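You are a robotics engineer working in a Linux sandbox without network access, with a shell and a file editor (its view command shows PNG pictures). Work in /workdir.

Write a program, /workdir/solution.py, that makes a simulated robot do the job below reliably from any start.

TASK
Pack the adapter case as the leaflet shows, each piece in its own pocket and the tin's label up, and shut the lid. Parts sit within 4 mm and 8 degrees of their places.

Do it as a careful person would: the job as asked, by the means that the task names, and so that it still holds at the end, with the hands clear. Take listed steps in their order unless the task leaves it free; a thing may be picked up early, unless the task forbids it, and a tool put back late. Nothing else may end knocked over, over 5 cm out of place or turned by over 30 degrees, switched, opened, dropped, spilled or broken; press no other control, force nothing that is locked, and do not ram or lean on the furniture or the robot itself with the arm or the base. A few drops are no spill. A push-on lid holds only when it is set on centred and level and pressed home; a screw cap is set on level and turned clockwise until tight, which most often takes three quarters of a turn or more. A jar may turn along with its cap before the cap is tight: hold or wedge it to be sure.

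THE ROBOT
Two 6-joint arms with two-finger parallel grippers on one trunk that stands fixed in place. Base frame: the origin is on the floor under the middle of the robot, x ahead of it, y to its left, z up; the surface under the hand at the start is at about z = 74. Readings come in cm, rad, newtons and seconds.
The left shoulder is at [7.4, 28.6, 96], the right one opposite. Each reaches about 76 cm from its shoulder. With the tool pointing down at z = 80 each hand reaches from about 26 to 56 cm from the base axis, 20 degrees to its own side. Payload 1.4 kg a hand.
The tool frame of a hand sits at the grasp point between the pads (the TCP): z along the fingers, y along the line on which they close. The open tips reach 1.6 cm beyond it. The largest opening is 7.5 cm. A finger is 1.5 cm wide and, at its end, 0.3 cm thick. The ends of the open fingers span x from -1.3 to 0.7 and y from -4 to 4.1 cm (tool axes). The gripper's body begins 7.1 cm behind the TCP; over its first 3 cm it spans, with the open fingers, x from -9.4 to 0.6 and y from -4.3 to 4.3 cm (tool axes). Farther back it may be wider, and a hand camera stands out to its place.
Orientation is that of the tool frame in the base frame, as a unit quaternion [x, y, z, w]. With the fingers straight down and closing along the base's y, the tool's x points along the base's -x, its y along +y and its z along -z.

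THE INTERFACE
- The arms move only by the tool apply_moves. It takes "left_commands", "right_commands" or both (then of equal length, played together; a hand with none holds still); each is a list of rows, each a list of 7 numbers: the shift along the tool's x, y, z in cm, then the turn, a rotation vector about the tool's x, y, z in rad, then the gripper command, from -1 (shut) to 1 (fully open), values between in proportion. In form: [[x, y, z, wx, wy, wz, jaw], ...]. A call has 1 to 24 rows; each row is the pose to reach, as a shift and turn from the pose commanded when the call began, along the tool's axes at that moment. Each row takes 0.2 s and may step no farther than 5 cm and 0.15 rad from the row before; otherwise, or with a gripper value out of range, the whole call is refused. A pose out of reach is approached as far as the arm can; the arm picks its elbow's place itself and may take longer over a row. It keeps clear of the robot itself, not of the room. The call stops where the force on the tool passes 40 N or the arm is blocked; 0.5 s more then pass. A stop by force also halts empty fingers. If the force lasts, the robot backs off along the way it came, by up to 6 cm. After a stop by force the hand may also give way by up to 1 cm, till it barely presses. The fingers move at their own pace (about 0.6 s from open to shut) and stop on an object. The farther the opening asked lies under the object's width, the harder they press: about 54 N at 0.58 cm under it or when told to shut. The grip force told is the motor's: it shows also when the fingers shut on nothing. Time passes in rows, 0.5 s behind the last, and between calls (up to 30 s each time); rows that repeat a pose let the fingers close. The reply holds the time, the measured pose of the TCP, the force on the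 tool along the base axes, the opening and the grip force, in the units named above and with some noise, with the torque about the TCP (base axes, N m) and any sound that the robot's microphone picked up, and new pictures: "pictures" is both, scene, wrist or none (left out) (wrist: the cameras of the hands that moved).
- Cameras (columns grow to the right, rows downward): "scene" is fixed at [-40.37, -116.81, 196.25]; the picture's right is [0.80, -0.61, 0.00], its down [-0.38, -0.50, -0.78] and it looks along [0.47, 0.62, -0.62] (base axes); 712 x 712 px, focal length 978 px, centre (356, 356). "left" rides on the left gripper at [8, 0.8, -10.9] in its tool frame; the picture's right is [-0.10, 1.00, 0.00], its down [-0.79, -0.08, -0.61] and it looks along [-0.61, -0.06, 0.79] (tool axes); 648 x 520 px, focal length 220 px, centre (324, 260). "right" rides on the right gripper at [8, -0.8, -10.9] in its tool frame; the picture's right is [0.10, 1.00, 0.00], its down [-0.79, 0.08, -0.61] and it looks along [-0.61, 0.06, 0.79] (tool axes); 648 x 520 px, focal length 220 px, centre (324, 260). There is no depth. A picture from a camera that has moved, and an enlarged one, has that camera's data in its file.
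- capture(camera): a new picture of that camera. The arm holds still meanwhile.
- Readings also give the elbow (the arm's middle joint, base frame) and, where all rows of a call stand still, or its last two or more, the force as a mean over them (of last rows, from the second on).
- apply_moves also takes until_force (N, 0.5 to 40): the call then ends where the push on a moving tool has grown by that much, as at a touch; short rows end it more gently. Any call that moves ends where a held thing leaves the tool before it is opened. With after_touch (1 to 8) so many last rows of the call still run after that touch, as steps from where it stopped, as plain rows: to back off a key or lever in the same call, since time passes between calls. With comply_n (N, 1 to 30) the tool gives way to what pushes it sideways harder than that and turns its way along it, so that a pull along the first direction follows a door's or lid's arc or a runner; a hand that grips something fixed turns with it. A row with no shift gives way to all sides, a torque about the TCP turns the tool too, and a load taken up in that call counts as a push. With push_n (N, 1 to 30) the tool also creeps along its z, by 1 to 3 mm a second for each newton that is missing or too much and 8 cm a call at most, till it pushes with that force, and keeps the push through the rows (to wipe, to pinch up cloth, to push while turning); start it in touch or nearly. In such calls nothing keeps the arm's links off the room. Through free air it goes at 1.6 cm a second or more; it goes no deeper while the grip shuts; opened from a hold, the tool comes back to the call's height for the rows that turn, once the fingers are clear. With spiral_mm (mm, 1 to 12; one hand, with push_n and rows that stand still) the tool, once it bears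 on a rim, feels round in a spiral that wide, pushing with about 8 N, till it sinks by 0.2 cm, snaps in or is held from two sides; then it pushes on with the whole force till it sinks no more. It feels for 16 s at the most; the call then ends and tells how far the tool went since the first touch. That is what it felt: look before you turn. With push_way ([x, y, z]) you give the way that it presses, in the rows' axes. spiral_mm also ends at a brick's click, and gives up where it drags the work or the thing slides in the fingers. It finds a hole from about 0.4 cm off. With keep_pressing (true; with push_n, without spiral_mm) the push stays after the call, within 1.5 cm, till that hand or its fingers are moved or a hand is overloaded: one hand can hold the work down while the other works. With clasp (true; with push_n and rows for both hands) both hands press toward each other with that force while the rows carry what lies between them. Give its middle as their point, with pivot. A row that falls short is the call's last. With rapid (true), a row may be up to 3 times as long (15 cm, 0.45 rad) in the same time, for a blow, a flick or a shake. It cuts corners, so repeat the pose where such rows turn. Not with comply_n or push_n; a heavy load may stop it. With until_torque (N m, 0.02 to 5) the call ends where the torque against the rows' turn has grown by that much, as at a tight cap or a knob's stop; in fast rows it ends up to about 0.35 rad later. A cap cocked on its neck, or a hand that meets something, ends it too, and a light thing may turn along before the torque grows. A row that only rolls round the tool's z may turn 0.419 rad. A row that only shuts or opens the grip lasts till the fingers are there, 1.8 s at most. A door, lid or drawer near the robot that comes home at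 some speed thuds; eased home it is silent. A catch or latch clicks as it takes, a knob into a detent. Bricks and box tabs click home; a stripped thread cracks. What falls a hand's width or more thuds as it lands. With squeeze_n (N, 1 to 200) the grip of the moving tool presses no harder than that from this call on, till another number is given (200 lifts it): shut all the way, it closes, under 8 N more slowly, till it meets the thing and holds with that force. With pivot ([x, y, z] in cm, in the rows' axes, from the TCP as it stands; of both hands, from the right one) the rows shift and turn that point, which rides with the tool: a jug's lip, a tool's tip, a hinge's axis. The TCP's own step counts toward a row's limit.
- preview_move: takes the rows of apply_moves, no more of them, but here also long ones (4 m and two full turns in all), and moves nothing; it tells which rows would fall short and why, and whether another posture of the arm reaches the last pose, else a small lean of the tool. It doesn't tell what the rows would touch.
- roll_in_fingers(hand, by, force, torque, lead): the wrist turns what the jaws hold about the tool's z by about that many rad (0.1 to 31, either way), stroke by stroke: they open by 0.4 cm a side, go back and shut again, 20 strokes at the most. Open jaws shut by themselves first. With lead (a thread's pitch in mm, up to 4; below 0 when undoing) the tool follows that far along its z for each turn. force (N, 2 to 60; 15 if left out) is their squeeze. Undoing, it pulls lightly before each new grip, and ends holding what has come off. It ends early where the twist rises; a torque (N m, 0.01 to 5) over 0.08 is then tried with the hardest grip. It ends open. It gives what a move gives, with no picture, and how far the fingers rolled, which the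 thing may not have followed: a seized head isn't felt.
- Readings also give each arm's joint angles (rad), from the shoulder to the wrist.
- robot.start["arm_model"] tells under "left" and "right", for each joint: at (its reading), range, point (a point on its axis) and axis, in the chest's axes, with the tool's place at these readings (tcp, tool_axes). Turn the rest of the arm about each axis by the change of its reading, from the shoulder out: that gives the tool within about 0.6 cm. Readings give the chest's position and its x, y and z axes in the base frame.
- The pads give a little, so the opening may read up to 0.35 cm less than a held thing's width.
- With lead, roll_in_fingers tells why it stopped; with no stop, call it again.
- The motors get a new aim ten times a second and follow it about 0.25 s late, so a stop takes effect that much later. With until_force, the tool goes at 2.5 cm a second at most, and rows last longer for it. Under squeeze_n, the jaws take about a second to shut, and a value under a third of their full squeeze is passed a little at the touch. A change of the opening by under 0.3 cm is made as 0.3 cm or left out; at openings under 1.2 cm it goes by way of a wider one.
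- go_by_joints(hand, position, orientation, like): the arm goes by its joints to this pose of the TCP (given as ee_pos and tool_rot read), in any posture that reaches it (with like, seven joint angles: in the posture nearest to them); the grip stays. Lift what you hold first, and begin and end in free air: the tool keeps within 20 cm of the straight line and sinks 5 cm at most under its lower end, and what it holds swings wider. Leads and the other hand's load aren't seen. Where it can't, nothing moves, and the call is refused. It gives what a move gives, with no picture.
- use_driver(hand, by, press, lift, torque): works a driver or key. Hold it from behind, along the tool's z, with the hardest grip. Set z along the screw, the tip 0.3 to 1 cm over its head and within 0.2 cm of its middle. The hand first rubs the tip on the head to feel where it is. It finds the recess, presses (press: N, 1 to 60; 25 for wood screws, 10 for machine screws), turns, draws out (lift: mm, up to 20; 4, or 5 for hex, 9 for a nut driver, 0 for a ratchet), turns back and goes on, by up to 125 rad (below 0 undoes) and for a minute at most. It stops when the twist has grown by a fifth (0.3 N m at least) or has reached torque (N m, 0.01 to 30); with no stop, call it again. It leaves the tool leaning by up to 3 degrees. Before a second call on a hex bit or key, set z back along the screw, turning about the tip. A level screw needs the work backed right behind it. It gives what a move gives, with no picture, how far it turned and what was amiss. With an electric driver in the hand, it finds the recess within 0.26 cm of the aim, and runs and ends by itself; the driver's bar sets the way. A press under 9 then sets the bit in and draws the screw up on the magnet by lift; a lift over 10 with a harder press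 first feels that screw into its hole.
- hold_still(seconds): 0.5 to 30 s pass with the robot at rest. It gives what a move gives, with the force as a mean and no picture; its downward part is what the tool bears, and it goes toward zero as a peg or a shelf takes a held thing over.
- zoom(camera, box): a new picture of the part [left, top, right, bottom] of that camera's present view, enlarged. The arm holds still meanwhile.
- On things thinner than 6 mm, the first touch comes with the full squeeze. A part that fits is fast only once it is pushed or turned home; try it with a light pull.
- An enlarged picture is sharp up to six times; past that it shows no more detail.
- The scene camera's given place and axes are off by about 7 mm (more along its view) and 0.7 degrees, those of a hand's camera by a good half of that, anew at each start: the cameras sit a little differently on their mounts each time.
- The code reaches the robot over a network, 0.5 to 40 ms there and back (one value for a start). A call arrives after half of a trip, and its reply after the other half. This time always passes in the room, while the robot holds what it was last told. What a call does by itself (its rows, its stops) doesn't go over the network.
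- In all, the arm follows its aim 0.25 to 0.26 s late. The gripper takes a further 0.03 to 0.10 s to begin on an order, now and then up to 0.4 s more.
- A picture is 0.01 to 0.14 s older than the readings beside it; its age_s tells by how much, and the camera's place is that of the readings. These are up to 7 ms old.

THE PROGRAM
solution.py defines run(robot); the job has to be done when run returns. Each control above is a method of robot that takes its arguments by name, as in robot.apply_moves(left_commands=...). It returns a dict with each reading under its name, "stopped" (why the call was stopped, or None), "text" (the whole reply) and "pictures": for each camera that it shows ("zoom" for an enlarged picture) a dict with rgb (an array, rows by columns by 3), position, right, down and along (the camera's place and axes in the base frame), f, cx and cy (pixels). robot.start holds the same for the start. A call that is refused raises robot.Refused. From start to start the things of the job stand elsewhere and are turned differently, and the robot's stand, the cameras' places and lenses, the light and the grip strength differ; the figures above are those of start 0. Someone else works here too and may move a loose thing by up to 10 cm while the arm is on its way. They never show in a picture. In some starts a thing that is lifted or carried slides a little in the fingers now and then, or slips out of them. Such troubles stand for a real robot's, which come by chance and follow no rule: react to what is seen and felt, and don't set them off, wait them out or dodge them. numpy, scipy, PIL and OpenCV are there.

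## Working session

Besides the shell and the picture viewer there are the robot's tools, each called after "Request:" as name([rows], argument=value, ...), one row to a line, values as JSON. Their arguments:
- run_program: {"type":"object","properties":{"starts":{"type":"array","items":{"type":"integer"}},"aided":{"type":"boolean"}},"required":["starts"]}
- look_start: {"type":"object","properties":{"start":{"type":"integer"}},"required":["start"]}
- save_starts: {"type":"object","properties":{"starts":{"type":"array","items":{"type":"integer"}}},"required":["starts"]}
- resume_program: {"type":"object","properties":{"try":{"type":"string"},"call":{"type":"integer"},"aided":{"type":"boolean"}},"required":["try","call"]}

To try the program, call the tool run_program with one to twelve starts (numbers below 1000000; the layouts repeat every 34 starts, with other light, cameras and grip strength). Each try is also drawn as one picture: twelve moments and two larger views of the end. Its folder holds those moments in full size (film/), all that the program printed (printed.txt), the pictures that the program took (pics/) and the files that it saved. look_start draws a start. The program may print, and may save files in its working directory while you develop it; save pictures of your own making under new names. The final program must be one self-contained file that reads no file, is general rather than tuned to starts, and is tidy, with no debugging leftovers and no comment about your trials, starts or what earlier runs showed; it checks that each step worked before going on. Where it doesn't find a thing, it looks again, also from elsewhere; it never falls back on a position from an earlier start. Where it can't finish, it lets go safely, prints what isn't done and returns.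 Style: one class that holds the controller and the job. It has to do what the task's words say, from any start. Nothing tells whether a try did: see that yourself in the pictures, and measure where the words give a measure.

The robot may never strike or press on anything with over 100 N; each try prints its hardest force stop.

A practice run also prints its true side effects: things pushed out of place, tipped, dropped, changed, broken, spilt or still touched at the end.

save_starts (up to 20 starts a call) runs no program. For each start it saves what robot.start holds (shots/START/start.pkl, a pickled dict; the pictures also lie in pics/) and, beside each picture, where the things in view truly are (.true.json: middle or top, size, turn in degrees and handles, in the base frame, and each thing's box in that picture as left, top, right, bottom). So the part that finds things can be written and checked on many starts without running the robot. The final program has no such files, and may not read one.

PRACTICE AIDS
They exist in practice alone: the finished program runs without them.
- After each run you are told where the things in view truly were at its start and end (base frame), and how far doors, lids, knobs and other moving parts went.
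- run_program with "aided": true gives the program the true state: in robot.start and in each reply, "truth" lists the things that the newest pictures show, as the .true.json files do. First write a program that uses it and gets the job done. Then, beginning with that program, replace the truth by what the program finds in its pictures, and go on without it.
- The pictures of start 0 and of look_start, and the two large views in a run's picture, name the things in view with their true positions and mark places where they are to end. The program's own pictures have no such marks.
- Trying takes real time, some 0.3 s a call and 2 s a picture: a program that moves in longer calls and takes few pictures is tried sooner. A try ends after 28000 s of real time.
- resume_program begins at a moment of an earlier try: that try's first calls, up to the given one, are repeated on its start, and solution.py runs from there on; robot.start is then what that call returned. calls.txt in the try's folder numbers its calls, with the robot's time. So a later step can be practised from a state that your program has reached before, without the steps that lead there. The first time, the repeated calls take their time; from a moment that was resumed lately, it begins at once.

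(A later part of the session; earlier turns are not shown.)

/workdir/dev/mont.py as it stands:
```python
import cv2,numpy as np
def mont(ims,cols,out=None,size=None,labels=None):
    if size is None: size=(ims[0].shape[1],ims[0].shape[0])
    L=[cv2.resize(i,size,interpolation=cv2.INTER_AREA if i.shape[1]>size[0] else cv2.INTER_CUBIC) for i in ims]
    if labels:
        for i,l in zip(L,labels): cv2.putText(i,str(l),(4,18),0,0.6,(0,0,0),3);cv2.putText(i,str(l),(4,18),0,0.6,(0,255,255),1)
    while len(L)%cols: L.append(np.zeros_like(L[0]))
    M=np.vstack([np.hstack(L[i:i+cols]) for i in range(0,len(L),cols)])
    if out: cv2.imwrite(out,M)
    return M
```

View /workdir/dev/m0.png

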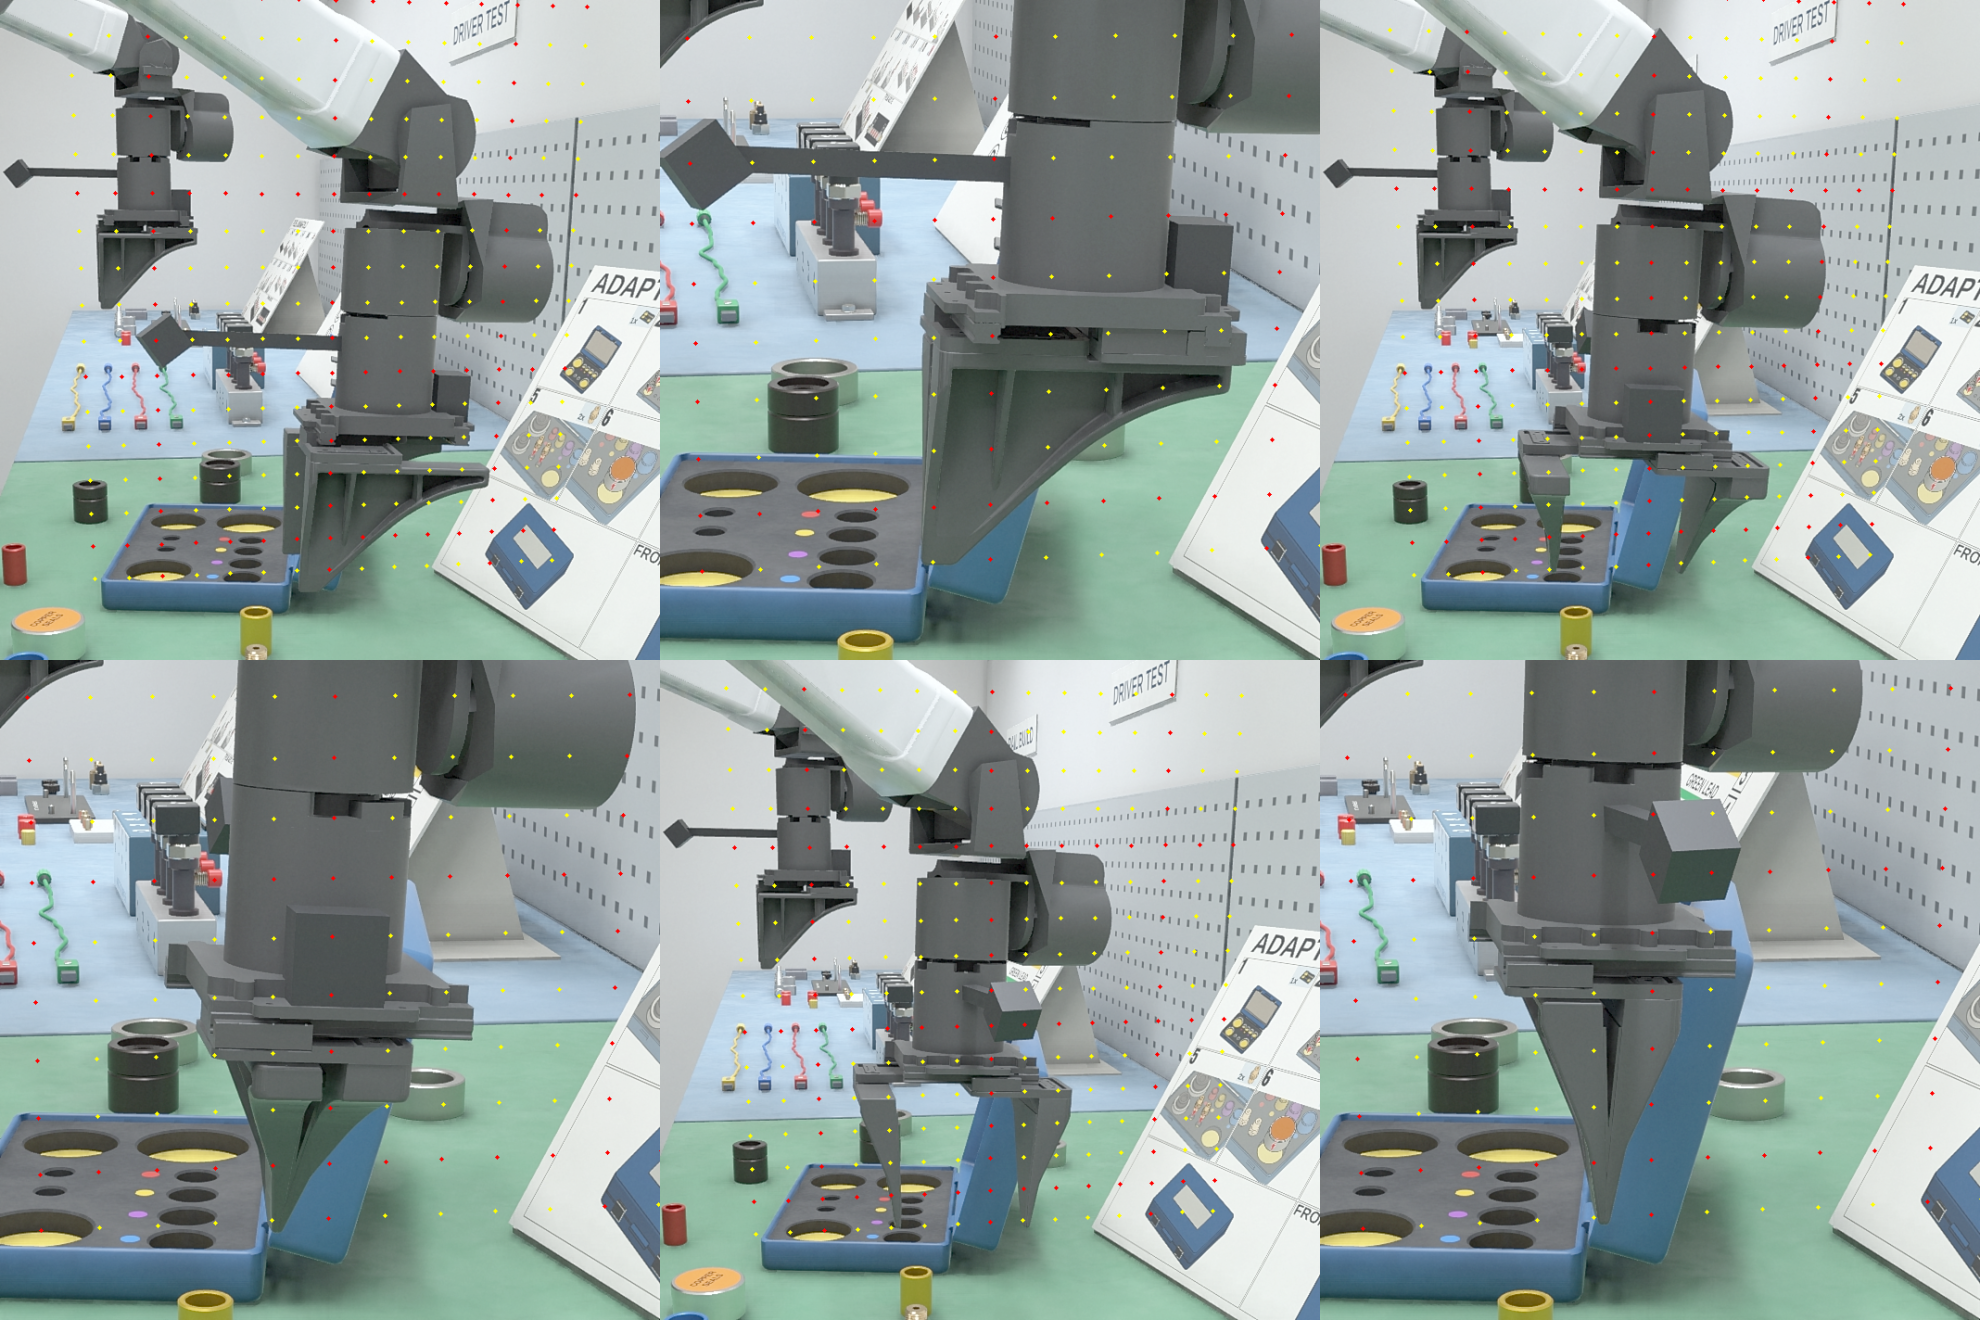

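View /workdir/dev/m1.png

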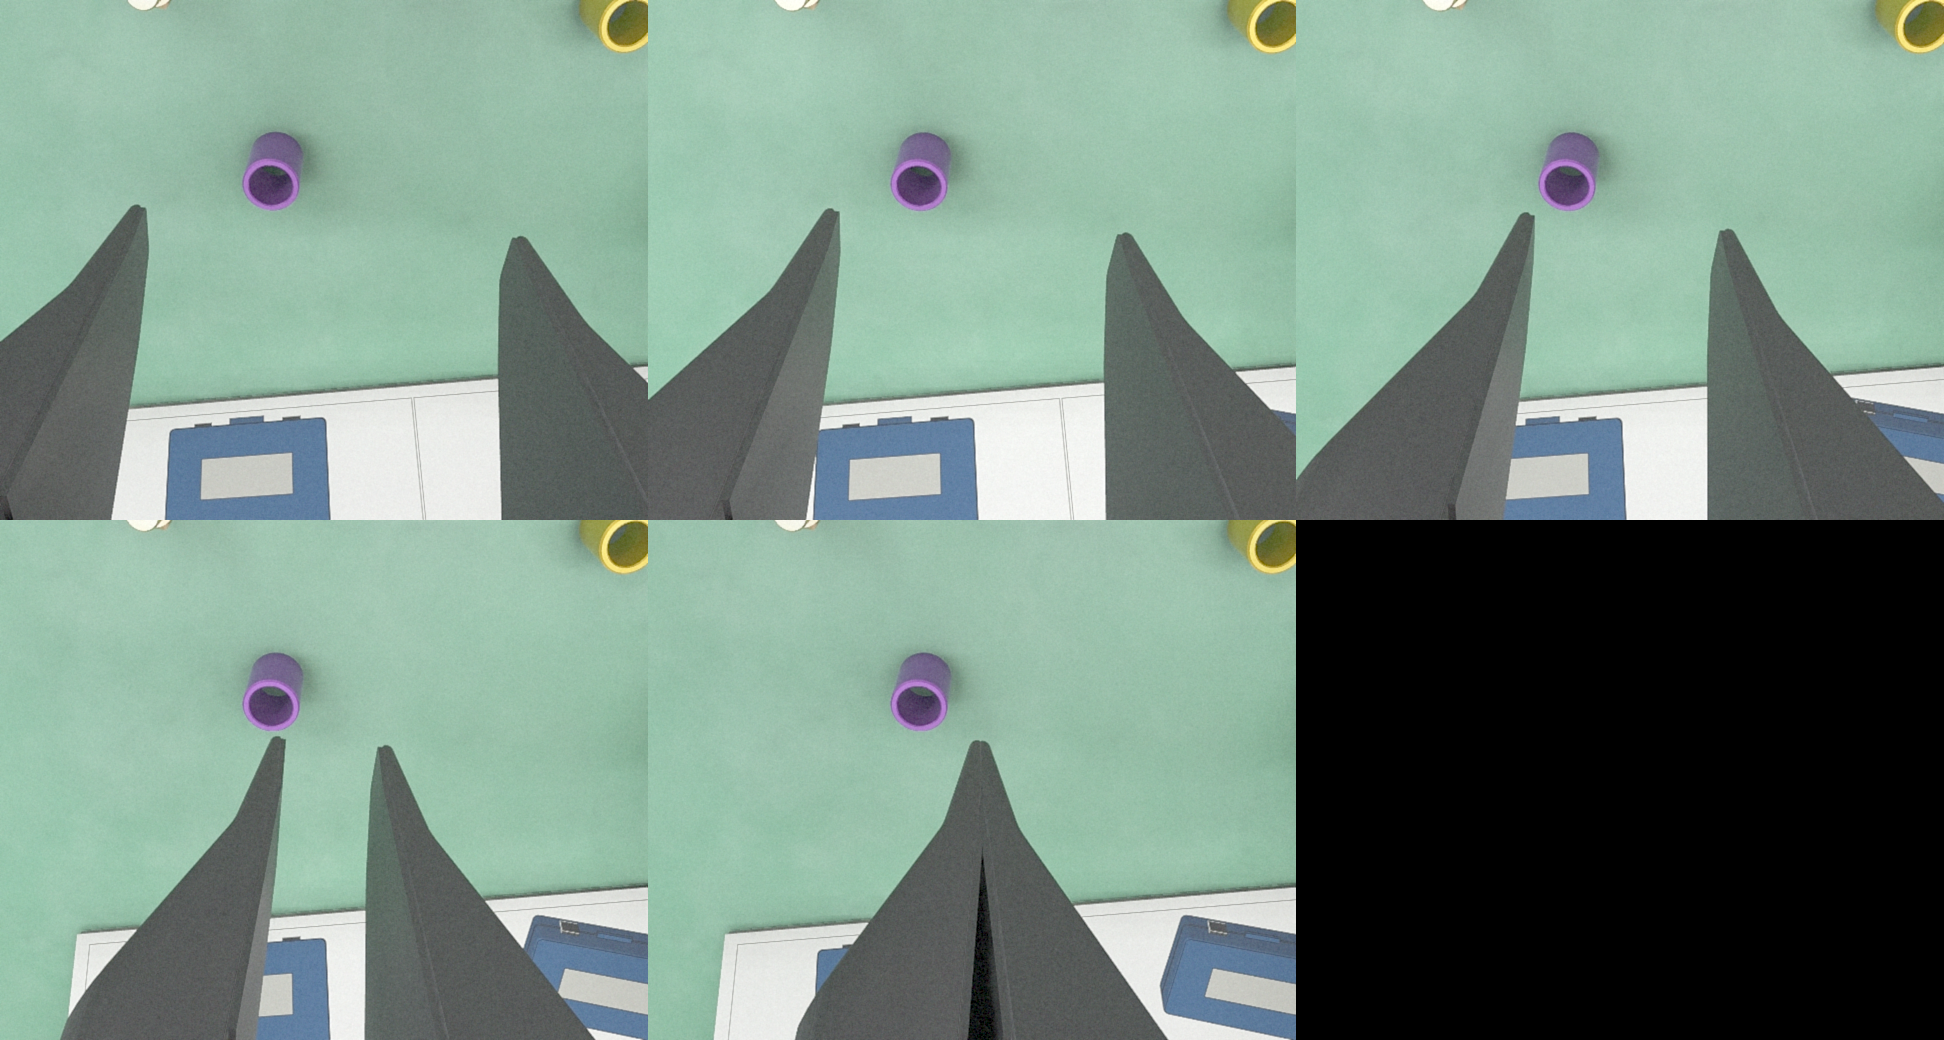

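```bash
cd /workdir/dev; cat > k1.py <<'E'
import pickle,numpy as np
from scipy.spatial.transform import Rotation as Rot
np.set_printoptions(precision=3,suppress=True)
for s in (0,1,2,8):
  d=pickle.load(open(f'../shots/{s}/start.pkl','rb'))
  for h in ('left','right'):
    m=d['arm_model'][h]; P=np.array(m['point']);A=np.array(m['axis']);q=np.array(m['at'])
    # to zero configuration
    tcp=np.array(m['tcp']); T=np.array(m['tool_axes'])
    pts=np.vstack([P,tcp]); ax=np.vstack([A,T])
    for j in range(6,-1,-1):
        if j==2: continue
        R=Rot.from_rotvec(-q[j]*ax[j]/np.linalg.norm(ax[j]))
        pts[j+1:]=pts[j]+R.apply(pts[j+1:]-pts[j]); ax[j+1:]=R.apply(ax[j+1:])
    if s==0: print(h);print(pts);print(ax)
    else: print(pts[3:].ravel())
E
python3 k1.py
cat > r1.py <<'E'
import pickle,numpy as np,cv2,json
from mont import *
p={k:np.array(v) for k,v in json.load(open('../runs/004_start2/pics/002_zoom.json')).items()}
im=cv2.imread('../runs/004_start2/pics/002_zoom.png')
yaw=np.radians(-175);R=np.array([[np.cos(yaw),-np.sin(yaw),0],[np.sin(yaw),np.cos(yaw),0],[0,0,1]])
s=40
X,Y=np.meshgrid(np.arange(-14,14,1/s),np.arange(14,-10,-1/s))
W=np.stack([X,Y,X*0+2.3],-1)@R.T+[34,3.5,74]
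d=W-p['position'];z=d@p['along']
o=cv2.remap(im,(p['f']*(d@p['right'])/z+p['cx']-.5).astype('f4'),(p['f']*(d@p['down'])/z+p['cy']-.5).astype('f4'),cv2.INTER_CUBIC)
o=(255*(o/255.)**.6).astype('u1')
for x in range(-14,14):
  for y in range(-10,14): cv2.circle(o,((x+14)*s,(14-y)*s),2,(0,0,255) if x%5==0 or y%5==0 else (255,255,255),-1)
cv2.imwrite('m0.png',o)
E
python3 r1.py
```

```text
left
[[ 6.    30.    -4.09 ]
 [ 8.001 30.001  0.   ]
 [ 8.001 30.001  0.   ]
 [ 8.007 29.999 26.4  ]
 [ 2.013 29.998 50.893]
 [-1.938 30.001 58.285]
 [ 2.012 26.463 58.28 ]
 [ 6.413 13.37  58.285]]
[[ 0.  0. -1.]
 [-0.  1.  0.]
 [ 0.  0.  0.]
 [-0.  1.  0.]
 [-0.  1.  0.]
 [-1. -0.  0.]
 [ 0.  1. -0.]
 [ 1. -0. -0.]
 [ 0.  0.  1.]
 [-0. -1.  0.]]
right
[[  6.    -30.     -4.09 ]
 [  7.999 -30.001   0.   ]
 [  7.999 -30.001   0.   ]
 [  7.999 -29.996  26.398]
 [  1.992 -29.997  50.895]
 [ -1.957 -29.994  58.298]
 [  1.992 -26.468  58.298]
 [  6.393 -13.368  58.301]]
[[ 0.  0.  1.]
 [ 0.  1.  0.]
 [ 0.  0.  0.]
 [ 0.  1.  0.]
 [ 0.  1. -0.]
 [ 1. -0. -0.]
 [ 0.  1.  0.]
 [ 1. -0. -0.]
 [-0.  0. -1.]
 [ 0.  1.  0.]]
[ 8.002 29.996 26.403  2.009 30.    50.907 -1.942 30.001 58.303  2.007
 26.466 58.302  6.411 13.37  58.308]
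[  8.002 -29.995  26.403   2.007 -29.998  50.899  -1.949 -30.002  58.303
   2.007 -26.476  58.305   6.407 -13.372  58.298]
[ 8.005 29.997 26.401  2.005 29.997 50.9   -1.941 30.001 58.309  2.014
 26.479 58.306  6.409 13.377 58.309]
[  8.008 -29.997  26.398   2.004 -29.991  50.89   -1.953 -30.     58.298
   2.    -26.477  58.295   6.407 -13.375  58.295]
[ 8.002 29.993 26.401  2.009 29.995 50.899 -1.94  29.994 58.292  2.007
 26.457 58.296  6.41  13.364 58.293]
[  8.005 -29.997  26.403   2.013 -30.004  50.899  -1.941 -30.003  58.299
   2.008 -26.472  58.299   6.41  -13.379  58.296]
```

View /workdir/dev/m0.png

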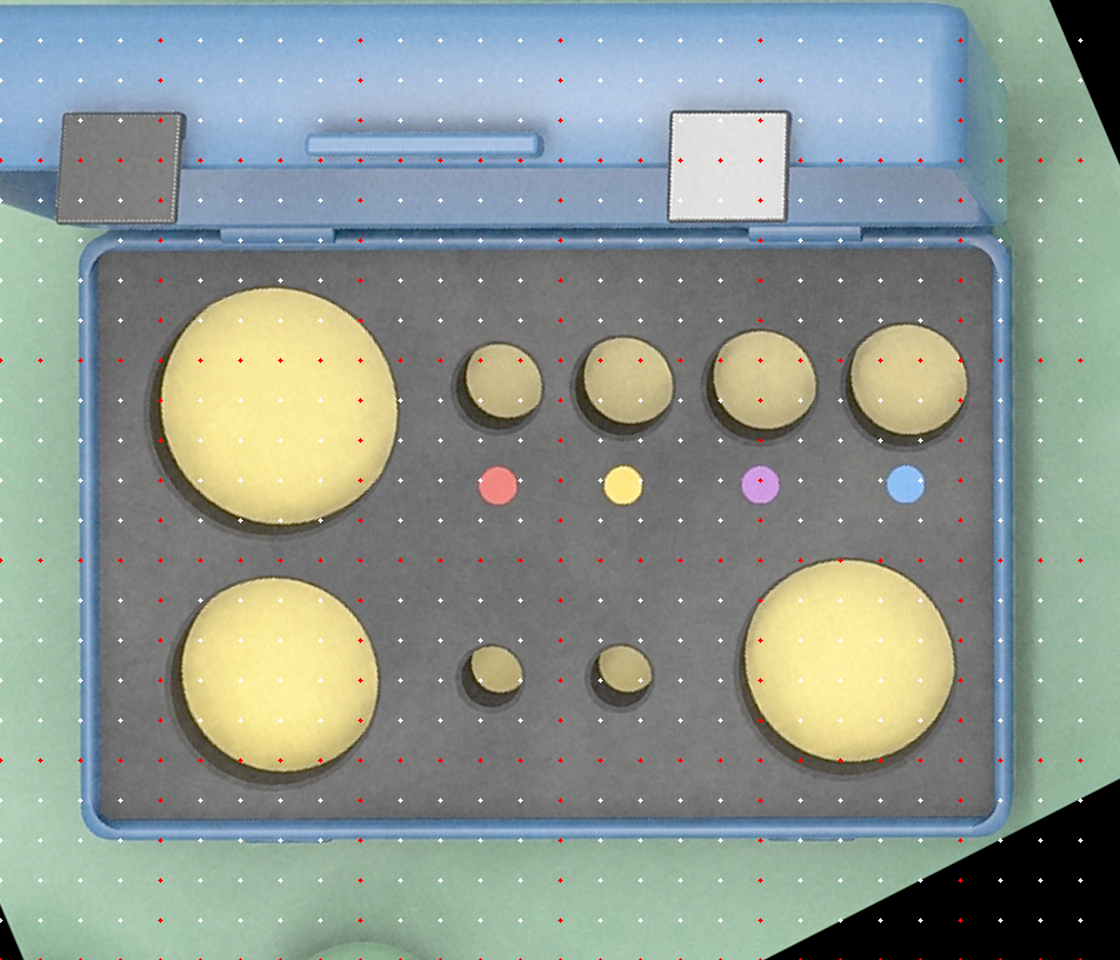

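```bash
cd /workdir; cat > dev/kin.py <<'E'
import numpy as np
from scipy.spatial.transform import Rotation as Rot
def rx(a):
    c,s=np.cos(a),np.sin(a); return np.array([[1,0,0],[0,c,-s],[0,s,c]])
def ry(a):
    c,s=np.cos(a),np.sin(a); return np.array([[c,0,s],[0,1,0],[-s,0,c]])
def rz(a):
    c,s=np.cos(a),np.sin(a); return np.array([[c,-s,0],[s,c,0],[0,0,1]])
def T_(R,p):
    T=np.eye(4);T[:3,:3]=R;T[:3,3]=p;return T
DOWN=np.diag([-1.,1,-1])
LO=np.array([-2.583,-1.535,0.035,-1.535,0.035,-2.059]);HI=np.array([3.019,2.059,3.054,1.535,3.106,2.059])
def fk(h,q,full=False):
    s=1 if h=='right' else -1
    R=rz(s*q[0]);p=np.array([6,-30*s,96.])+R@[2,0,0];P=[p]
    for a,v in ((q[1],[0,0,26.4]),(q[2],[-6,0,24.5]),(q[3],[0,0,7.4])):
        R=R@ry(a);p=p+R@v;P.append(p)
    R=R@rx(s*(q[4]-np.pi/2))@rz(s*q[5])
    T=T_(R,p+R@[4.4,0,16.63])
    return (T,P) if full else T
def ik(h,T):
    s=1 if h=='right' else -1
    W=T[:3,3]-T[:3,:3]@[4.4,0,16.63]-[6,-30*s,96]
    a=np.arctan2(W[1],W[0]);M=rz(-a)@T[:3,:3]
    pitch=np.arctan2(M[0,2],M[2,2])%(2*np.pi);b=-np.arcsin(M[1,2]);c=np.arctan2(M[1,0],M[1,1])
    r=np.hypot(W[0],W[1])-2-7.4*np.sin(pitch);z=W[2]-7.4*np.cos(pitch)
    L1,L2=26.4,np.hypot(6,24.5)
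    ce=(r*r+z*z-L1*L1-L2*L2)/(2*L1*L2)
    if abs(ce)>1: return None
    e=np.arccos(ce);q2=np.arctan2(r,z)-np.arctan2(L2*np.sin(e),L1+L2*ce);q4=e+np.arctan2(6,24.5)
    q=np.array([s*a,q2,q4,pitch-q2-q4,s*b+np.pi/2,s*c])
    return q if np.all(q>LO+.03) and np.all(q<HI-.03) else None
def tool(p,yaw,tilt): return T_(rz(yaw)@ry(-tilt)@DOWN,p)
E
cat dev/kin.py > solution.py; cat >> solution.py <<'E'
import pickle
def run(robot):
    log=[]
    def keep(tag,r):
        log.append((tag,r)); return r
    case=[t for t in robot.start['truth'] if t['name']=='adapter case'][0]
    log.append(('case',case)); log.append(('start',robot.start))
    C=T_(rz(np.radians(case['yaw'])),case['centre'][:2]+[74])
    rng=np.random.default_rng(1)
    cam={}
    def pose(r,h): return T_(Rot.from_quat(r[h+'_tool_rot']).as_matrix(),r[h+'_ee_pos'])
    for h in('left','right'):
        p=robot.start['pictures'][h]
        cam[h]=np.linalg.inv(pose(robot.start,h))@T_(np.c_[p['right'],p['down'],p['along']],p['position'])
    def go(h,T):
        return keep('go',robot.go_by_joints(hand=h,position=list(T[:3,3]),orientation=list(Rot.from_matrix(T[:3,:3]).as_quat())))
    def line(h,A,B):
        D=np.linalg.inv(A)@B; w=Rot.from_matrix(D[:3,:3]).as_rotvec()
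        n=int(max(np.linalg.norm(D[:3,3])/3,np.linalg.norm(w)/.14))+1
        return keep('mv',robot.apply_moves(**{h+'_commands':[list(D[:3,3]*k/n)+list(w*k/n)+[1] for k in range(1,n+1)]}))
    def shot(h,T):
        P=np.array([[x,y,2.5,1] for x in(-12,12) for y in (-8,8)])@(np.linalg.inv(T@cam[h])@C).T
        u=P[:,:2]/np.maximum(P[:,2:3],1)*219.7+[324,260]
        lo=np.maximum(u.min(0)-15,0);hi=np.minimum(u.max(0)+15,[648,400])
        keep('zoom '+h,robot.zoom(camera=h,box=[int(lo[0]),int(lo[1]),int(hi[0]),int(hi[1])]))
    for h,o,sg in(('left','right',-1),('right','left',1)):
        go(o,tool([26,sg*45,99],sg*.6,0))
        n=0
        for it in range(3000):
            p=C@[rng.uniform(-9,9),rng.uniform(-8,0),22,1]
            T=tool(p[:3],rng.uniform(-2.5,2.5),rng.uniform(-.1,.6))
            if ik(h,T) is None: continue
            c=np.linalg.inv(C)@T@cam[h]
            if c[1,3]>4: continue
            d=np.linalg.inv(c)@[0,0,2.5,1]
            if d[1]/d[2]>-.15 or abs(d[0]/d[2])>.5: continue
            go(h,T);shot(h,T);n+=1
            if n==1:
                for ax in range(3):
                    for sgn in(1,-1):
                        B=T.copy();B[ax,3]+=2*sgn
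                        line(h,T,B);line(h,B,T);shot(h,T)
            if n==9:break
        go(h,tool([26,-sg*45,99],-sg*.6,0))
    pickle.dump(log,open('log.pkl','wb'))
E
```

```text
(no output)
```

Request:
run_program(starts=[3,37,27,13], aided=true)

```text
start 3: the program ran to its end; ended at 46 s after 76 calls; force stops 0; side effects: none; picture: runs/007_start3/film.png
truly, at the start (base frame, cm): adapter case middle [38.9, 10.5, 75.3], turned -101.0 degrees; large pilot ring middle [43.7, 45.3, 75.1], turned 156.0 degrees; large drive hub middle [41.8, 32.3, 76.1], turned 60.0 degrees; small pilot ring middle [59.2, 29.7, 75.1], turned -110.0 degrees; small drive hub middle [28.1, 26.6, 75.9], turned -83.0 degrees; red injector sleeve middle [22.2, 8.4, 75.6], turned 88.0 degrees; yellow injector sleeve middle [40.7, -9.2, 75.6], turned -65.0 degrees; purple injector sleeve middle [49.1, -22.8, 75.6], turned -177.0 degrees; blue injector sleeve middle [25.1, -15.8, 75.6], turned -30.0 degrees; brass adapter middle [41.1, -27.9, 76.1], turned -154.0 degrees; brass adapter middle [39.7, -18.1, 76.1], turned -85.0 degrees; seal tin middle [26.0, -7.3, 75.3], turned 63.0 degrees; adapter case lid middle [50.9, 8.2, 83.3], turned to 105.0 degrees (shut 0.0, open 105.0); leaflet middle [72.3, -11.9, 87.3], turned -77.0 degrees
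truly, at the end (base frame, cm): adapter case middle [38.9, 10.5, 75.3], turned -101.0 degrees; large pilot ring middle [43.7, 45.3, 75.1], turned 156.0 degrees; large drive hub middle [41.8, 32.3, 76.1], turned 60.0 degrees; small pilot ring middle [59.2, 29.7, 75.1], turned -110.0 degrees; small drive hub middle [28.1, 26.6, 75.9], turned -83.0 degrees; red injector sleeve middle [22.2, 8.4, 75.6], turned 88.0 degrees; yellow injector sleeve middle [40.7, -9.2, 75.6], turned -65.0 degrees; purple injector sleeve middle [49.1, -22.8, 75.6], turned -177.0 degrees; blue injector sleeve middle [25.1, -15.8, 75.6], turned -30.0 degrees; brass adapter middle [41.1, -27.9, 76.1], turned -154.0 degrees; brass adapter middle [39.7, -18.1, 76.1], turned -85.0 degrees; seal tin middle [26.0, -7.3, 75.3], turned 63.0 degrees; o-ring carton middle [36.5, -54.5, 74.8], turned -96.0 degrees; nozzle carton middle [45.5, -54.5, 74.9], turned -82.0 degrees; brown mailer left inner wall middle [33.0, -66.9, 74.1], turned to -0.0 degrees (shut 90.0, open 0.0); brown mailer left wall top middle [33.0, -70.0, 74.1], turned to -0.0 degrees (shut 90.0, open 0.0)
truly, parts that move: adapter case lid turns from 0 (shut) to 105 (open) degrees: 105 at the start, 105 to 105 on the way, 105 at the end; brown mailer left inner wall turns from 90 (shut) to 0 (open) degrees: -0 at the start, -0 to -0 on the way, -0 at the end; brown mailer left wall top turns from 90 (shut) to 0 (open) degrees: -0 at the start, -0 to -0 on the way, -0 at the end

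start 37: the program ran to its end; ended at 46 s after 76 calls; force stops 0; side effects: none; picture: runs/007_start37/film.png
truly, at the start (base frame, cm): adapter case middle [38.9, 10.5, 75.3], turned -101.0 degrees; large pilot ring middle [43.7, 45.3, 75.1], turned 156.0 degrees; large drive hub middle [41.8, 32.3, 76.1], turned 60.0 degrees; small pilot ring middle [59.2, 29.7, 75.1], turned -110.0 degrees; small drive hub middle [28.1, 26.6, 75.9], turned -83.0 degrees; red injector sleeve middle [22.2, 8.4, 75.6], turned 88.0 degrees; yellow injector sleeve middle [40.7, -9.2, 75.6], turned -65.0 degrees; purple injector sleeve middle [49.1, -22.8, 75.6], turned -177.0 degrees; blue injector sleeve middle [25.1, -15.8, 75.6], turned -30.0 degrees; brass adapter middle [41.1, -27.9, 76.1], turned -154.0 degrees; brass adapter middle [39.7, -18.1, 76.1], turned -85.0 degrees; seal tin middle [26.0, -7.3, 75.3], turned 63.0 degrees; adapter case lid middle [50.9, 8.2, 83.3], turned to 105.0 degrees (shut 0.0, open 105.0); leaflet middle [72.3, -11.9, 87.3], turned -77.0 degrees
truly, at the end (base frame, cm): adapter case middle [38.9, 10.5, 75.3], turned -101.0 degrees; large pilot ring middle [43.7, 45.3, 75.1], turned 156.0 degrees; large drive hub middle [41.8, 32.3, 76.1], turned 60.0 degrees; small pilot ring middle [59.2, 29.7, 75.1], turned -110.0 degrees; small drive hub middle [28.1, 26.6, 75.9], turned -83.0 degrees; red injector sleeve middle [22.2, 8.4, 75.6], turned 88.0 degrees; yellow injector sleeve middle [40.7, -9.2, 75.6], turned -65.0 degrees; purple injector sleeve middle [49.1, -22.8, 75.6], turned -177.0 degrees; blue injector sleeve middle [25.1, -15.8, 75.6], turned -30.0 degrees; brass adapter middle [41.1, -27.9, 76.1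], turned -154.0 degrees; brass adapter middle [39.7, -18.1, 76.1], turned -85.0 degrees; seal tin middle [26.0, -7.3, 75.3], turned 63.0 degrees; o-ring carton middle [36.5, -54.5, 74.8], turned -96.0 degrees; nozzle carton middle [45.5, -54.5, 74.9], turned -82.0 degrees; brown mailer left inner wall middle [33.0, -66.9, 74.1], turned to -0.0 degrees (shut 90.0, open 0.0); yellow square plug middle [24.0, 72.3, 74.8], turned 180.0 degrees
truly, parts that move: adapter case lid turns from 0 (shut) to 105 (open) degrees: 105 at the start, 105 to 105 on the way, 105 at the end; brown mailer left inner wall turns from 90 (shut) to 0 (open) degrees: -0 at the start, -0 to -0 on the way, -0 at the end

start 27: the program ran to its end; ended at 45 s after 76 calls; force stops 0; side effects: none; picture: runs/007_start27/film.png
truly, at the start (base frame, cm): adapter case middle [48.4, -4.0, 75.3], turned -82.0 degrees; large pilot ring middle [52.0, 18.6, 75.1], turned 165.0 degrees; large drive hub middle [64.5, 9.5, 76.1], turned 61.0 degrees; small pilot ring middle [33.7, 22.9, 75.1], turned -141.0 degrees; small drive hub middle [56.3, 26.7, 75.9], turned 146.0 degrees; red injector sleeve middle [34.3, -3.7, 75.6], turned 68.0 degrees; yellow injector sleeve middle [46.2, -35.6, 75.6], turned 39.0 degrees; purple injector sleeve middle [50.0, -30.6, 75.6], turned 62.0 degrees; blue injector sleeve middle [53.0, -36.0, 75.6], turned 67.0 degrees; brass adapter middle [33.3, -19.1, 76.1], turned -36.0 degrees; brass adapter middle [29.5, -4.7, 76.1], turned 167.0 degrees; seal tin middle [31.8, 5.7, 75.3], turned 173.0 degrees; adapter case lid middle [60.4, -2.3, 83.3], turned to 105.0 degrees (shut 0.0, open 105.0)
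truly, at the end (base frame, cm): adapter case middle [48.4, -4.0, 75.3], turned -82.0 degrees; large pilot ring middle [52.0, 18.6, 75.1], turned 165.0 degrees; large drive hub middle [64.5, 9.5, 76.1], turned 61.0 degrees; small pilot ring middle [33.7, 22.9, 75.1], turned -141.0 degrees; small drive hub middle [56.3, 26.7, 75.9], turned 146.0 degrees; red injector sleeve middle [34.3, -3.7, 75.6], turned 68.0 degrees; yellow injector sleeve middle [46.2, -35.6, 75.6], turned 39.0 degrees; purple injector sleeve middle [50.0, -30.6, 75.6], turned 62.0 degrees; blue injector sleeve middle [53.0, -36.0, 75.6], turned 67.0 degrees; brass adapter middle [33.3, -19.1, 76.1], turned -36.0 degrees; brass adapter middle [29.5, -4.7, 76.1], turned 167.0 degrees; seal tin middle [31.8, 5.7, 75.3], turned 173.0 degrees; yellow square plug middle [29.0, 57.3, 74.8], turned 180.0 degrees; blue square plug middle [34.0, 57.3, 74.8], turned 180.0 degrees; red square plug middle [39.0, 57.3, 74.8], turned 180.0 degrees; green square plug middle [44.0, 57.3, 74.8], turned 180.0 degrees
truly, parts that move: adapter case lid turns from 0 (shut) to 105 (open) degrees: 105 at the start, 105 to 105 on the way, 105 at the end

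start 13: the program ran to its end; ended at 46 s after 76 calls; force stops 0; side effects: none; picture: runs/007_start13/film.png
truly, at the start (base frame, cm): adapter case middle [42.6, 6.2, 75.3], turned -178.0 degrees; large pilot ring middle [47.6, 38.7, 75.1], turned 83.0 degrees; large drive hub middle [39.3, 35.2, 76.1], turned -115.0 degrees; small pilot ring middle [26.3, 24.4, 75.1], turned 111.0 degrees; small drive hub middle [59.1, 26.1, 75.9], turned -62.0 degrees; red injector sleeve middle [37.2, 21.6, 75.6], turned -52.0 degrees; yellow injector sleeve middle [43.5, -13.2, 75.6], turned -110.0 degrees; purple injector sleeve middle [54.4, -20.5, 75.6], turned 48.0 degrees; blue injector sleeve middle [23.9, -6.8, 75.6], turned 162.0 degrees; brass adapter middle [31.7, -28.7, 76.1], turned 170.0 degrees; brass adapter middle [42.4, -25.3, 76.1], turned 96.0 degrees; seal tin middle [27.6, 35.0, 75.3], turned 71.0 degrees; adapter case lid middle [43.0, -6.0, 83.3], turned to 105.0 degrees (shut 0.0, open 105.0)
truly, at the end (base frame, cm): adapter case middle [42.6, 6.2, 75.3], turned -178.0 degrees; large pilot ring middle [47.6, 38.7, 75.1], turned 83.0 degrees; large drive hub middle [39.3, 35.2, 76.1], turned -115.0 degrees; small pilot ring middle [26.3, 24.4, 75.1], turned 111.0 degrees; small drive hub middle [59.1, 26.1, 75.9], turned -62.0 degrees; red injector sleeve middle [37.2, 21.6, 75.6], turned -52.0 degrees; yellow injector sleeve middle [43.5, -13.2, 75.6], turned -110.0 degrees; purple injector sleeve middle [54.4, -20.5, 75.6], turned 48.0 degrees; blue injector sleeve middle [23.9, -6.8, 75.6], turned 162.0 degrees; brass adapter middle [31.7, -28.7, 76.1], turned 170.0 degrees; brass adapter middle [42.4, -25.3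, 76.1], turned 96.0 degrees; seal tin middle [27.6, 35.0, 75.3], turned 71.0 degrees; o-ring carton middle [36.5, -54.5, 74.8], turned -96.0 degrees; nozzle carton middle [45.5, -54.5, 74.9], turned -82.0 degrees; brown mailer left inner wall middle [33.0, -66.9, 74.1], turned to -0.0 degrees (shut 90.0, open 0.0); brown mailer left wall top middle [33.0, -70.0, 74.1], turned to -0.0 degrees (shut 90.0, open 0.0)
truly, parts that move: adapter case lid turns from 0 (shut) to 105 (open) degrees: 105 at the start, 105 to 105 on the way, 105 at the end; brown mailer left inner wall turns from 90 (shut) to 0 (open) degrees: -0 at the start, -0 to -0 on the way, -0 at the end; brown mailer left wall top turns from 90 (shut) to 0 (open) degrees: -0 at the start, -0 to -0 on the way, -0 at the end
```

```bash
cd /workdir; ls runs; du -sh runs; df -h .
```

```text
002_start1
004_start2
004_start3
005_start3
006_start3
007_start13
007_start27
007_start3
007_start37
261M	runs
Filesystem      Size  Used Avail Use% Mounted on
/dev/vda        252G  1.8G   80G   3% /
```

```bash
cd /workdir/dev; cat > v0.py <<'E'
import numpy as np,cv2,pickle
from kin import *
from scipy.optimize import least_squares
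from scipy.ndimage import map_coordinates
np.set_printoptions(precision=3,suppress=True,linewidth=170)
G0=dict(zf=2.3,zb=0.6,ch=0.12,rd=0.45,
 P=np.array([[-6.72,3.08,3.08],[-6.7,-3.57,2.58],[-1.2,3.67,1.08],[1.9,3.65,1.23],[5.25,3.7,1.38],[8.85,3.7,1.53],[-1.35,-3.5,.76],[1.8,-3.5,.76],[7.37,-3.25,2.68]]),
 D=np.array([[-1.2,1.23],[1.9,1.23],[5.25,1.23],[8.85,1.23]]),W=np.array([11.05,7.05]),zr=2.6)
class Pic:
    def __init__(s,p):
        s.rgb=p['rgb'];s.f=p['f'];s.c=np.array([p['cx'],p['cy']])-.5
        M=np.c_[p['right'],p['down'],p['along']];s.T=T_(Rot.from_matrix(M).as_matrix(),p['position'])
        a=cv2.GaussianBlur(s.rgb.astype('f4'),(0,0),.8)/255;r,g,b=a[...,0],a[...,1],a[...,2]
        s.ch={'y':np.minimum(r,g)-b,'v':a.max(-1),'b':b-r}
        s.a=a
    def pr(s,X): return X[...,:2]/X[...,2:]*s.f+s.c
def app(T,X): return X@T[:3,:3].T+T[:3,3]
def ex(v): return T_(Rot.from_rotvec(v[3:]).as_matrix(),v[:3])
def pts(G,ids):
    # ids: kind,index,param
    k,i,a=ids[:,0].astype(int),ids[:,1].astype(int),ids[:,2]
    X=np.zeros((len(k),3));c,s=np.cos(a),np.sin(a)
    m=k<=2;P=G['P'][i[m]];r=P[:,2]+(k[m]==2)*G['ch']
    X[m]=np.c_[P[:,0]+r*c[m],P[:,1]+r*s[m],np.choose(k[m],[G['zb'],G['zf']-G.get('cz',G['ch']),G['zf']])]
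    m=k==3;D=G['D'][i[m]];X[m]=np.c_[D[:,0]+G['rd']*c[m],D[:,1]+G['rd']*s[m],np.full(m.sum(),G['zf']+.01)]
    m=k==4
    for j,(ax,sg) in enumerate([(0,1),(1,1),(0,-1),(1,-1)]):
        n=m&(i==j);X[n,ax]=sg*G['W'][ax];X[n,1-ax]=a[n];X[n,2]=G['zf']
    return X
def model(G,eye):
    ids=[];out=[]
    for i,(x,y,r) in enumerate(G['P']):
        a=np.linspace(0,2*np.pi,int(16+10*r),endpoint=False)
        for k in (0,1,2):
            I=np.c_[a*0+k,a*0+i,a];X=pts(G,I);ok=np.ones(len(a),bool)
            for k2,z,rr in((0,G['zb'],r),(1,G['zf']-G.get('cz',G['ch']),r),(2,G['zf'],r+G['ch'])):
                if k2==k: continue
                Q=X+(eye-X)*((z-X[:,2])/(eye[2]-X[:,2]))[:,None]
                ok&=np.hypot(Q[:,0]-x,Q[:,1]-y)<rr-(.1 if 0 in (k,k2) else 0)
            ids.append(I[ok]);out.append(np.c_[np.cos(a),np.sin(a),a*0][ok])
    for i in range(4):
        a=np.linspace(0,2*np.pi,20,endpoint=False);ids.append(np.c_[a*0+3,a*0+i,a]);out.append(np.c_[np.cos(a),np.sin(a),a*0])
    for j,(ax,sg) in enumerate([(0,1),(1,1),(0,-1),(1,-1)]):
        if sg*eye[ax]<G['W'][ax]-.5:
            a=np.arange(-G['W'][1-ax]+1,G['W'][1-ax]-1,.6);ids.append(np.c_[a*0+4,a*0+j,a]);n=np.zeros((len(a),3));n[:,ax]=-sg;out.append(-n*-1*-1*-1)
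    return np.vstack(ids),np.vstack(out)
def search(p,M,G,w):
    eye=np.linalg.inv(M)[:3,3];ids,out=model(G,eye);X=pts(G,ids)
    if 1: out[ids[:,0]==4]*=1
    u=p.pr(app(M,X));t=p.pr(app(M,X+.01*np.cross([0,0,1],out)))-u;o=p.pr(app(M,X+.01*out))-u
    n=np.c_[t[:,1],-t[:,0]];n/=np.linalg.norm(n,axis=1)[:,None];n*=np.sign((n*o).sum(1))[:,None]
    s=np.arange(-w-2,w+2.1,.5);S=u[:,None]+n[:,None]*s[:,None]
    ok=(S.min((1,2))>1)&(S[...,0].max(1)<646)&(S[...,1].max(1)<p.rgb.shape[0]-2)
    prof=np.zeros(S.shape[:2])
    for ch,m in(('y',ids[:,0]<=2),('v',ids[:,0]==3),('b',ids[:,0]==4)):
        prof[m]=map_coordinates(p.ch[ch],[S[m][...,1],S[m][...,0]],order=1,mode='nearest')
    g=prof[:,:-4]-prof[:,4:];ss=s[2:-2];j=np.clip(g.argmax(1),1,g.shape[1]-2);ar=np.arange(len(j))
    a,b,c=g[ar,j-1],g[ar,j],g[ar,j+1];d=ss[j]+.5*np.clip((a-c)/(2*(a-2*b+c)-1e-9),-1,1)
    ok&=(b>.05)&(j>1)&(j<g.shape[1]-2)
    return ids[ok],(u+n*d[:,None])[ok],n[ok]
def resid(p,M,G,m): return ((p.pr(app(M,pts(G,m[0])))-m[1])*m[2]).sum(1)
def fit(p,M,G,ws=(14,10,6,4,3)):
    for w in ws:
        m=search(p,M,G,w)
        r=least_squares(lambda v:resid(p,M@ex(v),G,m),np.zeros(6),loss='cauchy',f_scale=w/6);M=M@ex(r.x)
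    return M,m,r.fun
def coarse(p,M,G):
    y=(p.ch['y']>.12).astype('f4');dk=(p.a.max(-1)<.42).astype('f4');bl=(p.ch['b']>.15).astype('f4')
    g=np.array([[x,y_,2.3] for x in np.arange(-11.25,11.3,.5) for y_ in np.arange(-7.25,7.3,.5)])
    ins=np.any(np.hypot(g[:,None,0]-G['P'][:,0],g[:,None,1]-G['P'][:,1])<G['P'][:,2],1);rim=(abs(g[:,0])>11)|(abs(g[:,1])>7)
    def sc(M,F):
        u=p.pr(app(M,g));f=lambda im,m:map_coordinates(im,[u[m,1],u[m,0]],order=1).sum()
        return 1.5*f(F[0],ins)+f(F[1],~ins&~rim)-f(F[0],~ins)+2*f(F[2],rim)
    from scipy.optimize import minimize
    for sg in(10,4):
        F=[cv2.GaussianBlur(i,(0,0),sg) for i in(y,dk,bl)]
        if sg==10:
            M=max((M@ex(np.array([a,b,0,0,0,0])) for a in np.arange(-3,3.1,1) for b in np.arange(-3,3.1,1)),key=lambda M:sc(M,F))
        s=np.array([1,1,1,.05,.05,.05])
        r=minimize(lambda v:-sc(M@ex(v*s),F)+3*v[3:]@v[3:],np.zeros(6),method='BFGS',options=dict(maxiter=25,eps=1e-2));M=M@ex(r.x*s)
    return M
def load(run):
    log=pickle.load(open(f'../runs/{run}/log.pkl','rb'));case=log[0][1]
    C=T_(rz(np.radians(case['yaw'])),case['centre'][:2]+[74]);out=[]
    for tag,r in log[2:]:
        if not tag.startswith('zoom'): last=r;continue
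        h=tag.split()[1];out.append(dict(run=run,h=h,p=Pic(r['pictures']['zoom']),r=last,C=C))
    return out
def draw(p,M,G,m=None):
    im=p.rgb[...,::-1].copy();ids,_=model(G,np.linalg.inv(M)[:3,3])
    for u in p.pr(app(M,pts(G,ids))): cv2.circle(im,tuple(np.round(u).astype(int)),1,(0,0,255),-1)
    return im
if __name__=='__main__':
    from mont import mont
    res=[];ims=[]
    for run in('007_start3','007_start37','007_start27','007_start13'):
        for k,d in enumerate(load(run)):
            p=d['p'];M=coarse(p,np.linalg.inv(p.T)@d['C'],G0);M,m,r=fit(p,M,G0);d['M']=M
            d['q']=((abs(r)<1.5).sum(),np.median(abs(r)));res.append((run,k,M,d['q']))
            if k%10==0: ims.append(draw(p,M,G0))
        print(run,[(int(a[3][0]),round(float(a[3][1]),1)) for a in res if a[0]==run])
    pickle.dump(res,open('fit0.pkl','wb'));mont(ims,4,'m0.png',(486,390))
E
time python3 v0.py
```

```text
007_start3 [(254, 0.3), (247, 0.3), (253, 0.3), (250, 0.3), (249, 0.3), (248, 0.3), (249, 0.3), (307, 0.4), (328, 0.3), (339, 0.3), (275, 0.4), (301, 0.4), (348, 0.4), (259, 0.4), (340, 0.4), (287, 0.4), (283, 0.4), (285, 0.4), (285, 0.4), (285, 0.4), (287, 0.4), (285, 0.4), (288, 0.5), (255, 0.7), (278, 0.6), (330, 0.4), (272, 0.6), (295, 0.5), (311, 0.6), (313, 0.4)]
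007_start37 [(253, 0.3), (252, 0.3), (250, 0.3), (251, 0.3), (252, 0.3), (255, 0.4), (251, 0.3), (291, 0.5), (328, 0.4), (333, 0.4), (268, 0.4), (296, 0.3), (342, 0.4), (247, 0.4), (338, 0.4), (280, 0.4), (281, 0.5), (280, 0.4), (279, 0.4), (283, 0.5), (281, 0.5), (281, 0.5), (278, 0.6), (233, 0.7), (275, 0.6), (325, 0.4), (273, 0.7), (293, 0.6), (301, 0.6), (304, 0.5)]
007_start27 [(258, 0.4), (255, 0.4), (256, 0.5), (259, 0.5), (258, 0.4), (256, 0.4), (259, 0.4), (247, 0.4), (271, 0.4), (266, 0.5), (266, 0.4), (233, 0.5), (301, 0.6), (299, 0.5), (283, 0.5), (318, 0.4), (314, 0.4), (315, 0.4), (316, 0.4), (314, 0.4), (315, 0.4), (313, 0.4), (84, 0.2), (123, 0.3), (324, 0.4), (313, 0.4), (262, 0.4), (238, 0.4), (252, 0.5), (322, 0.4)]
007_start13 [(263, 0.4), (273, 0.4), (262, 0.4), (267, 0.4), (265, 0.4), (267, 0.4), (265, 0.4), (173, 0.4), (313, 0.4), (211, 0.4), (304, 0.5), (196, 0.7), (328, 0.4), (294, 0.4), (107, 0.3), (225, 0.5), (228, 0.5), (227, 0.5), (225, 0.5), (217, 0.6), (231, 0.5), (212, 0.6), (299, 0.5), (115, 0.4), (288, 0.6), (226, 0.4), (281, 0.6), (289, 0.4), (166, 0.5), (293, 0.6)]
real	0m39.677s
user	0m39.196s
sys	0m0.516s
```

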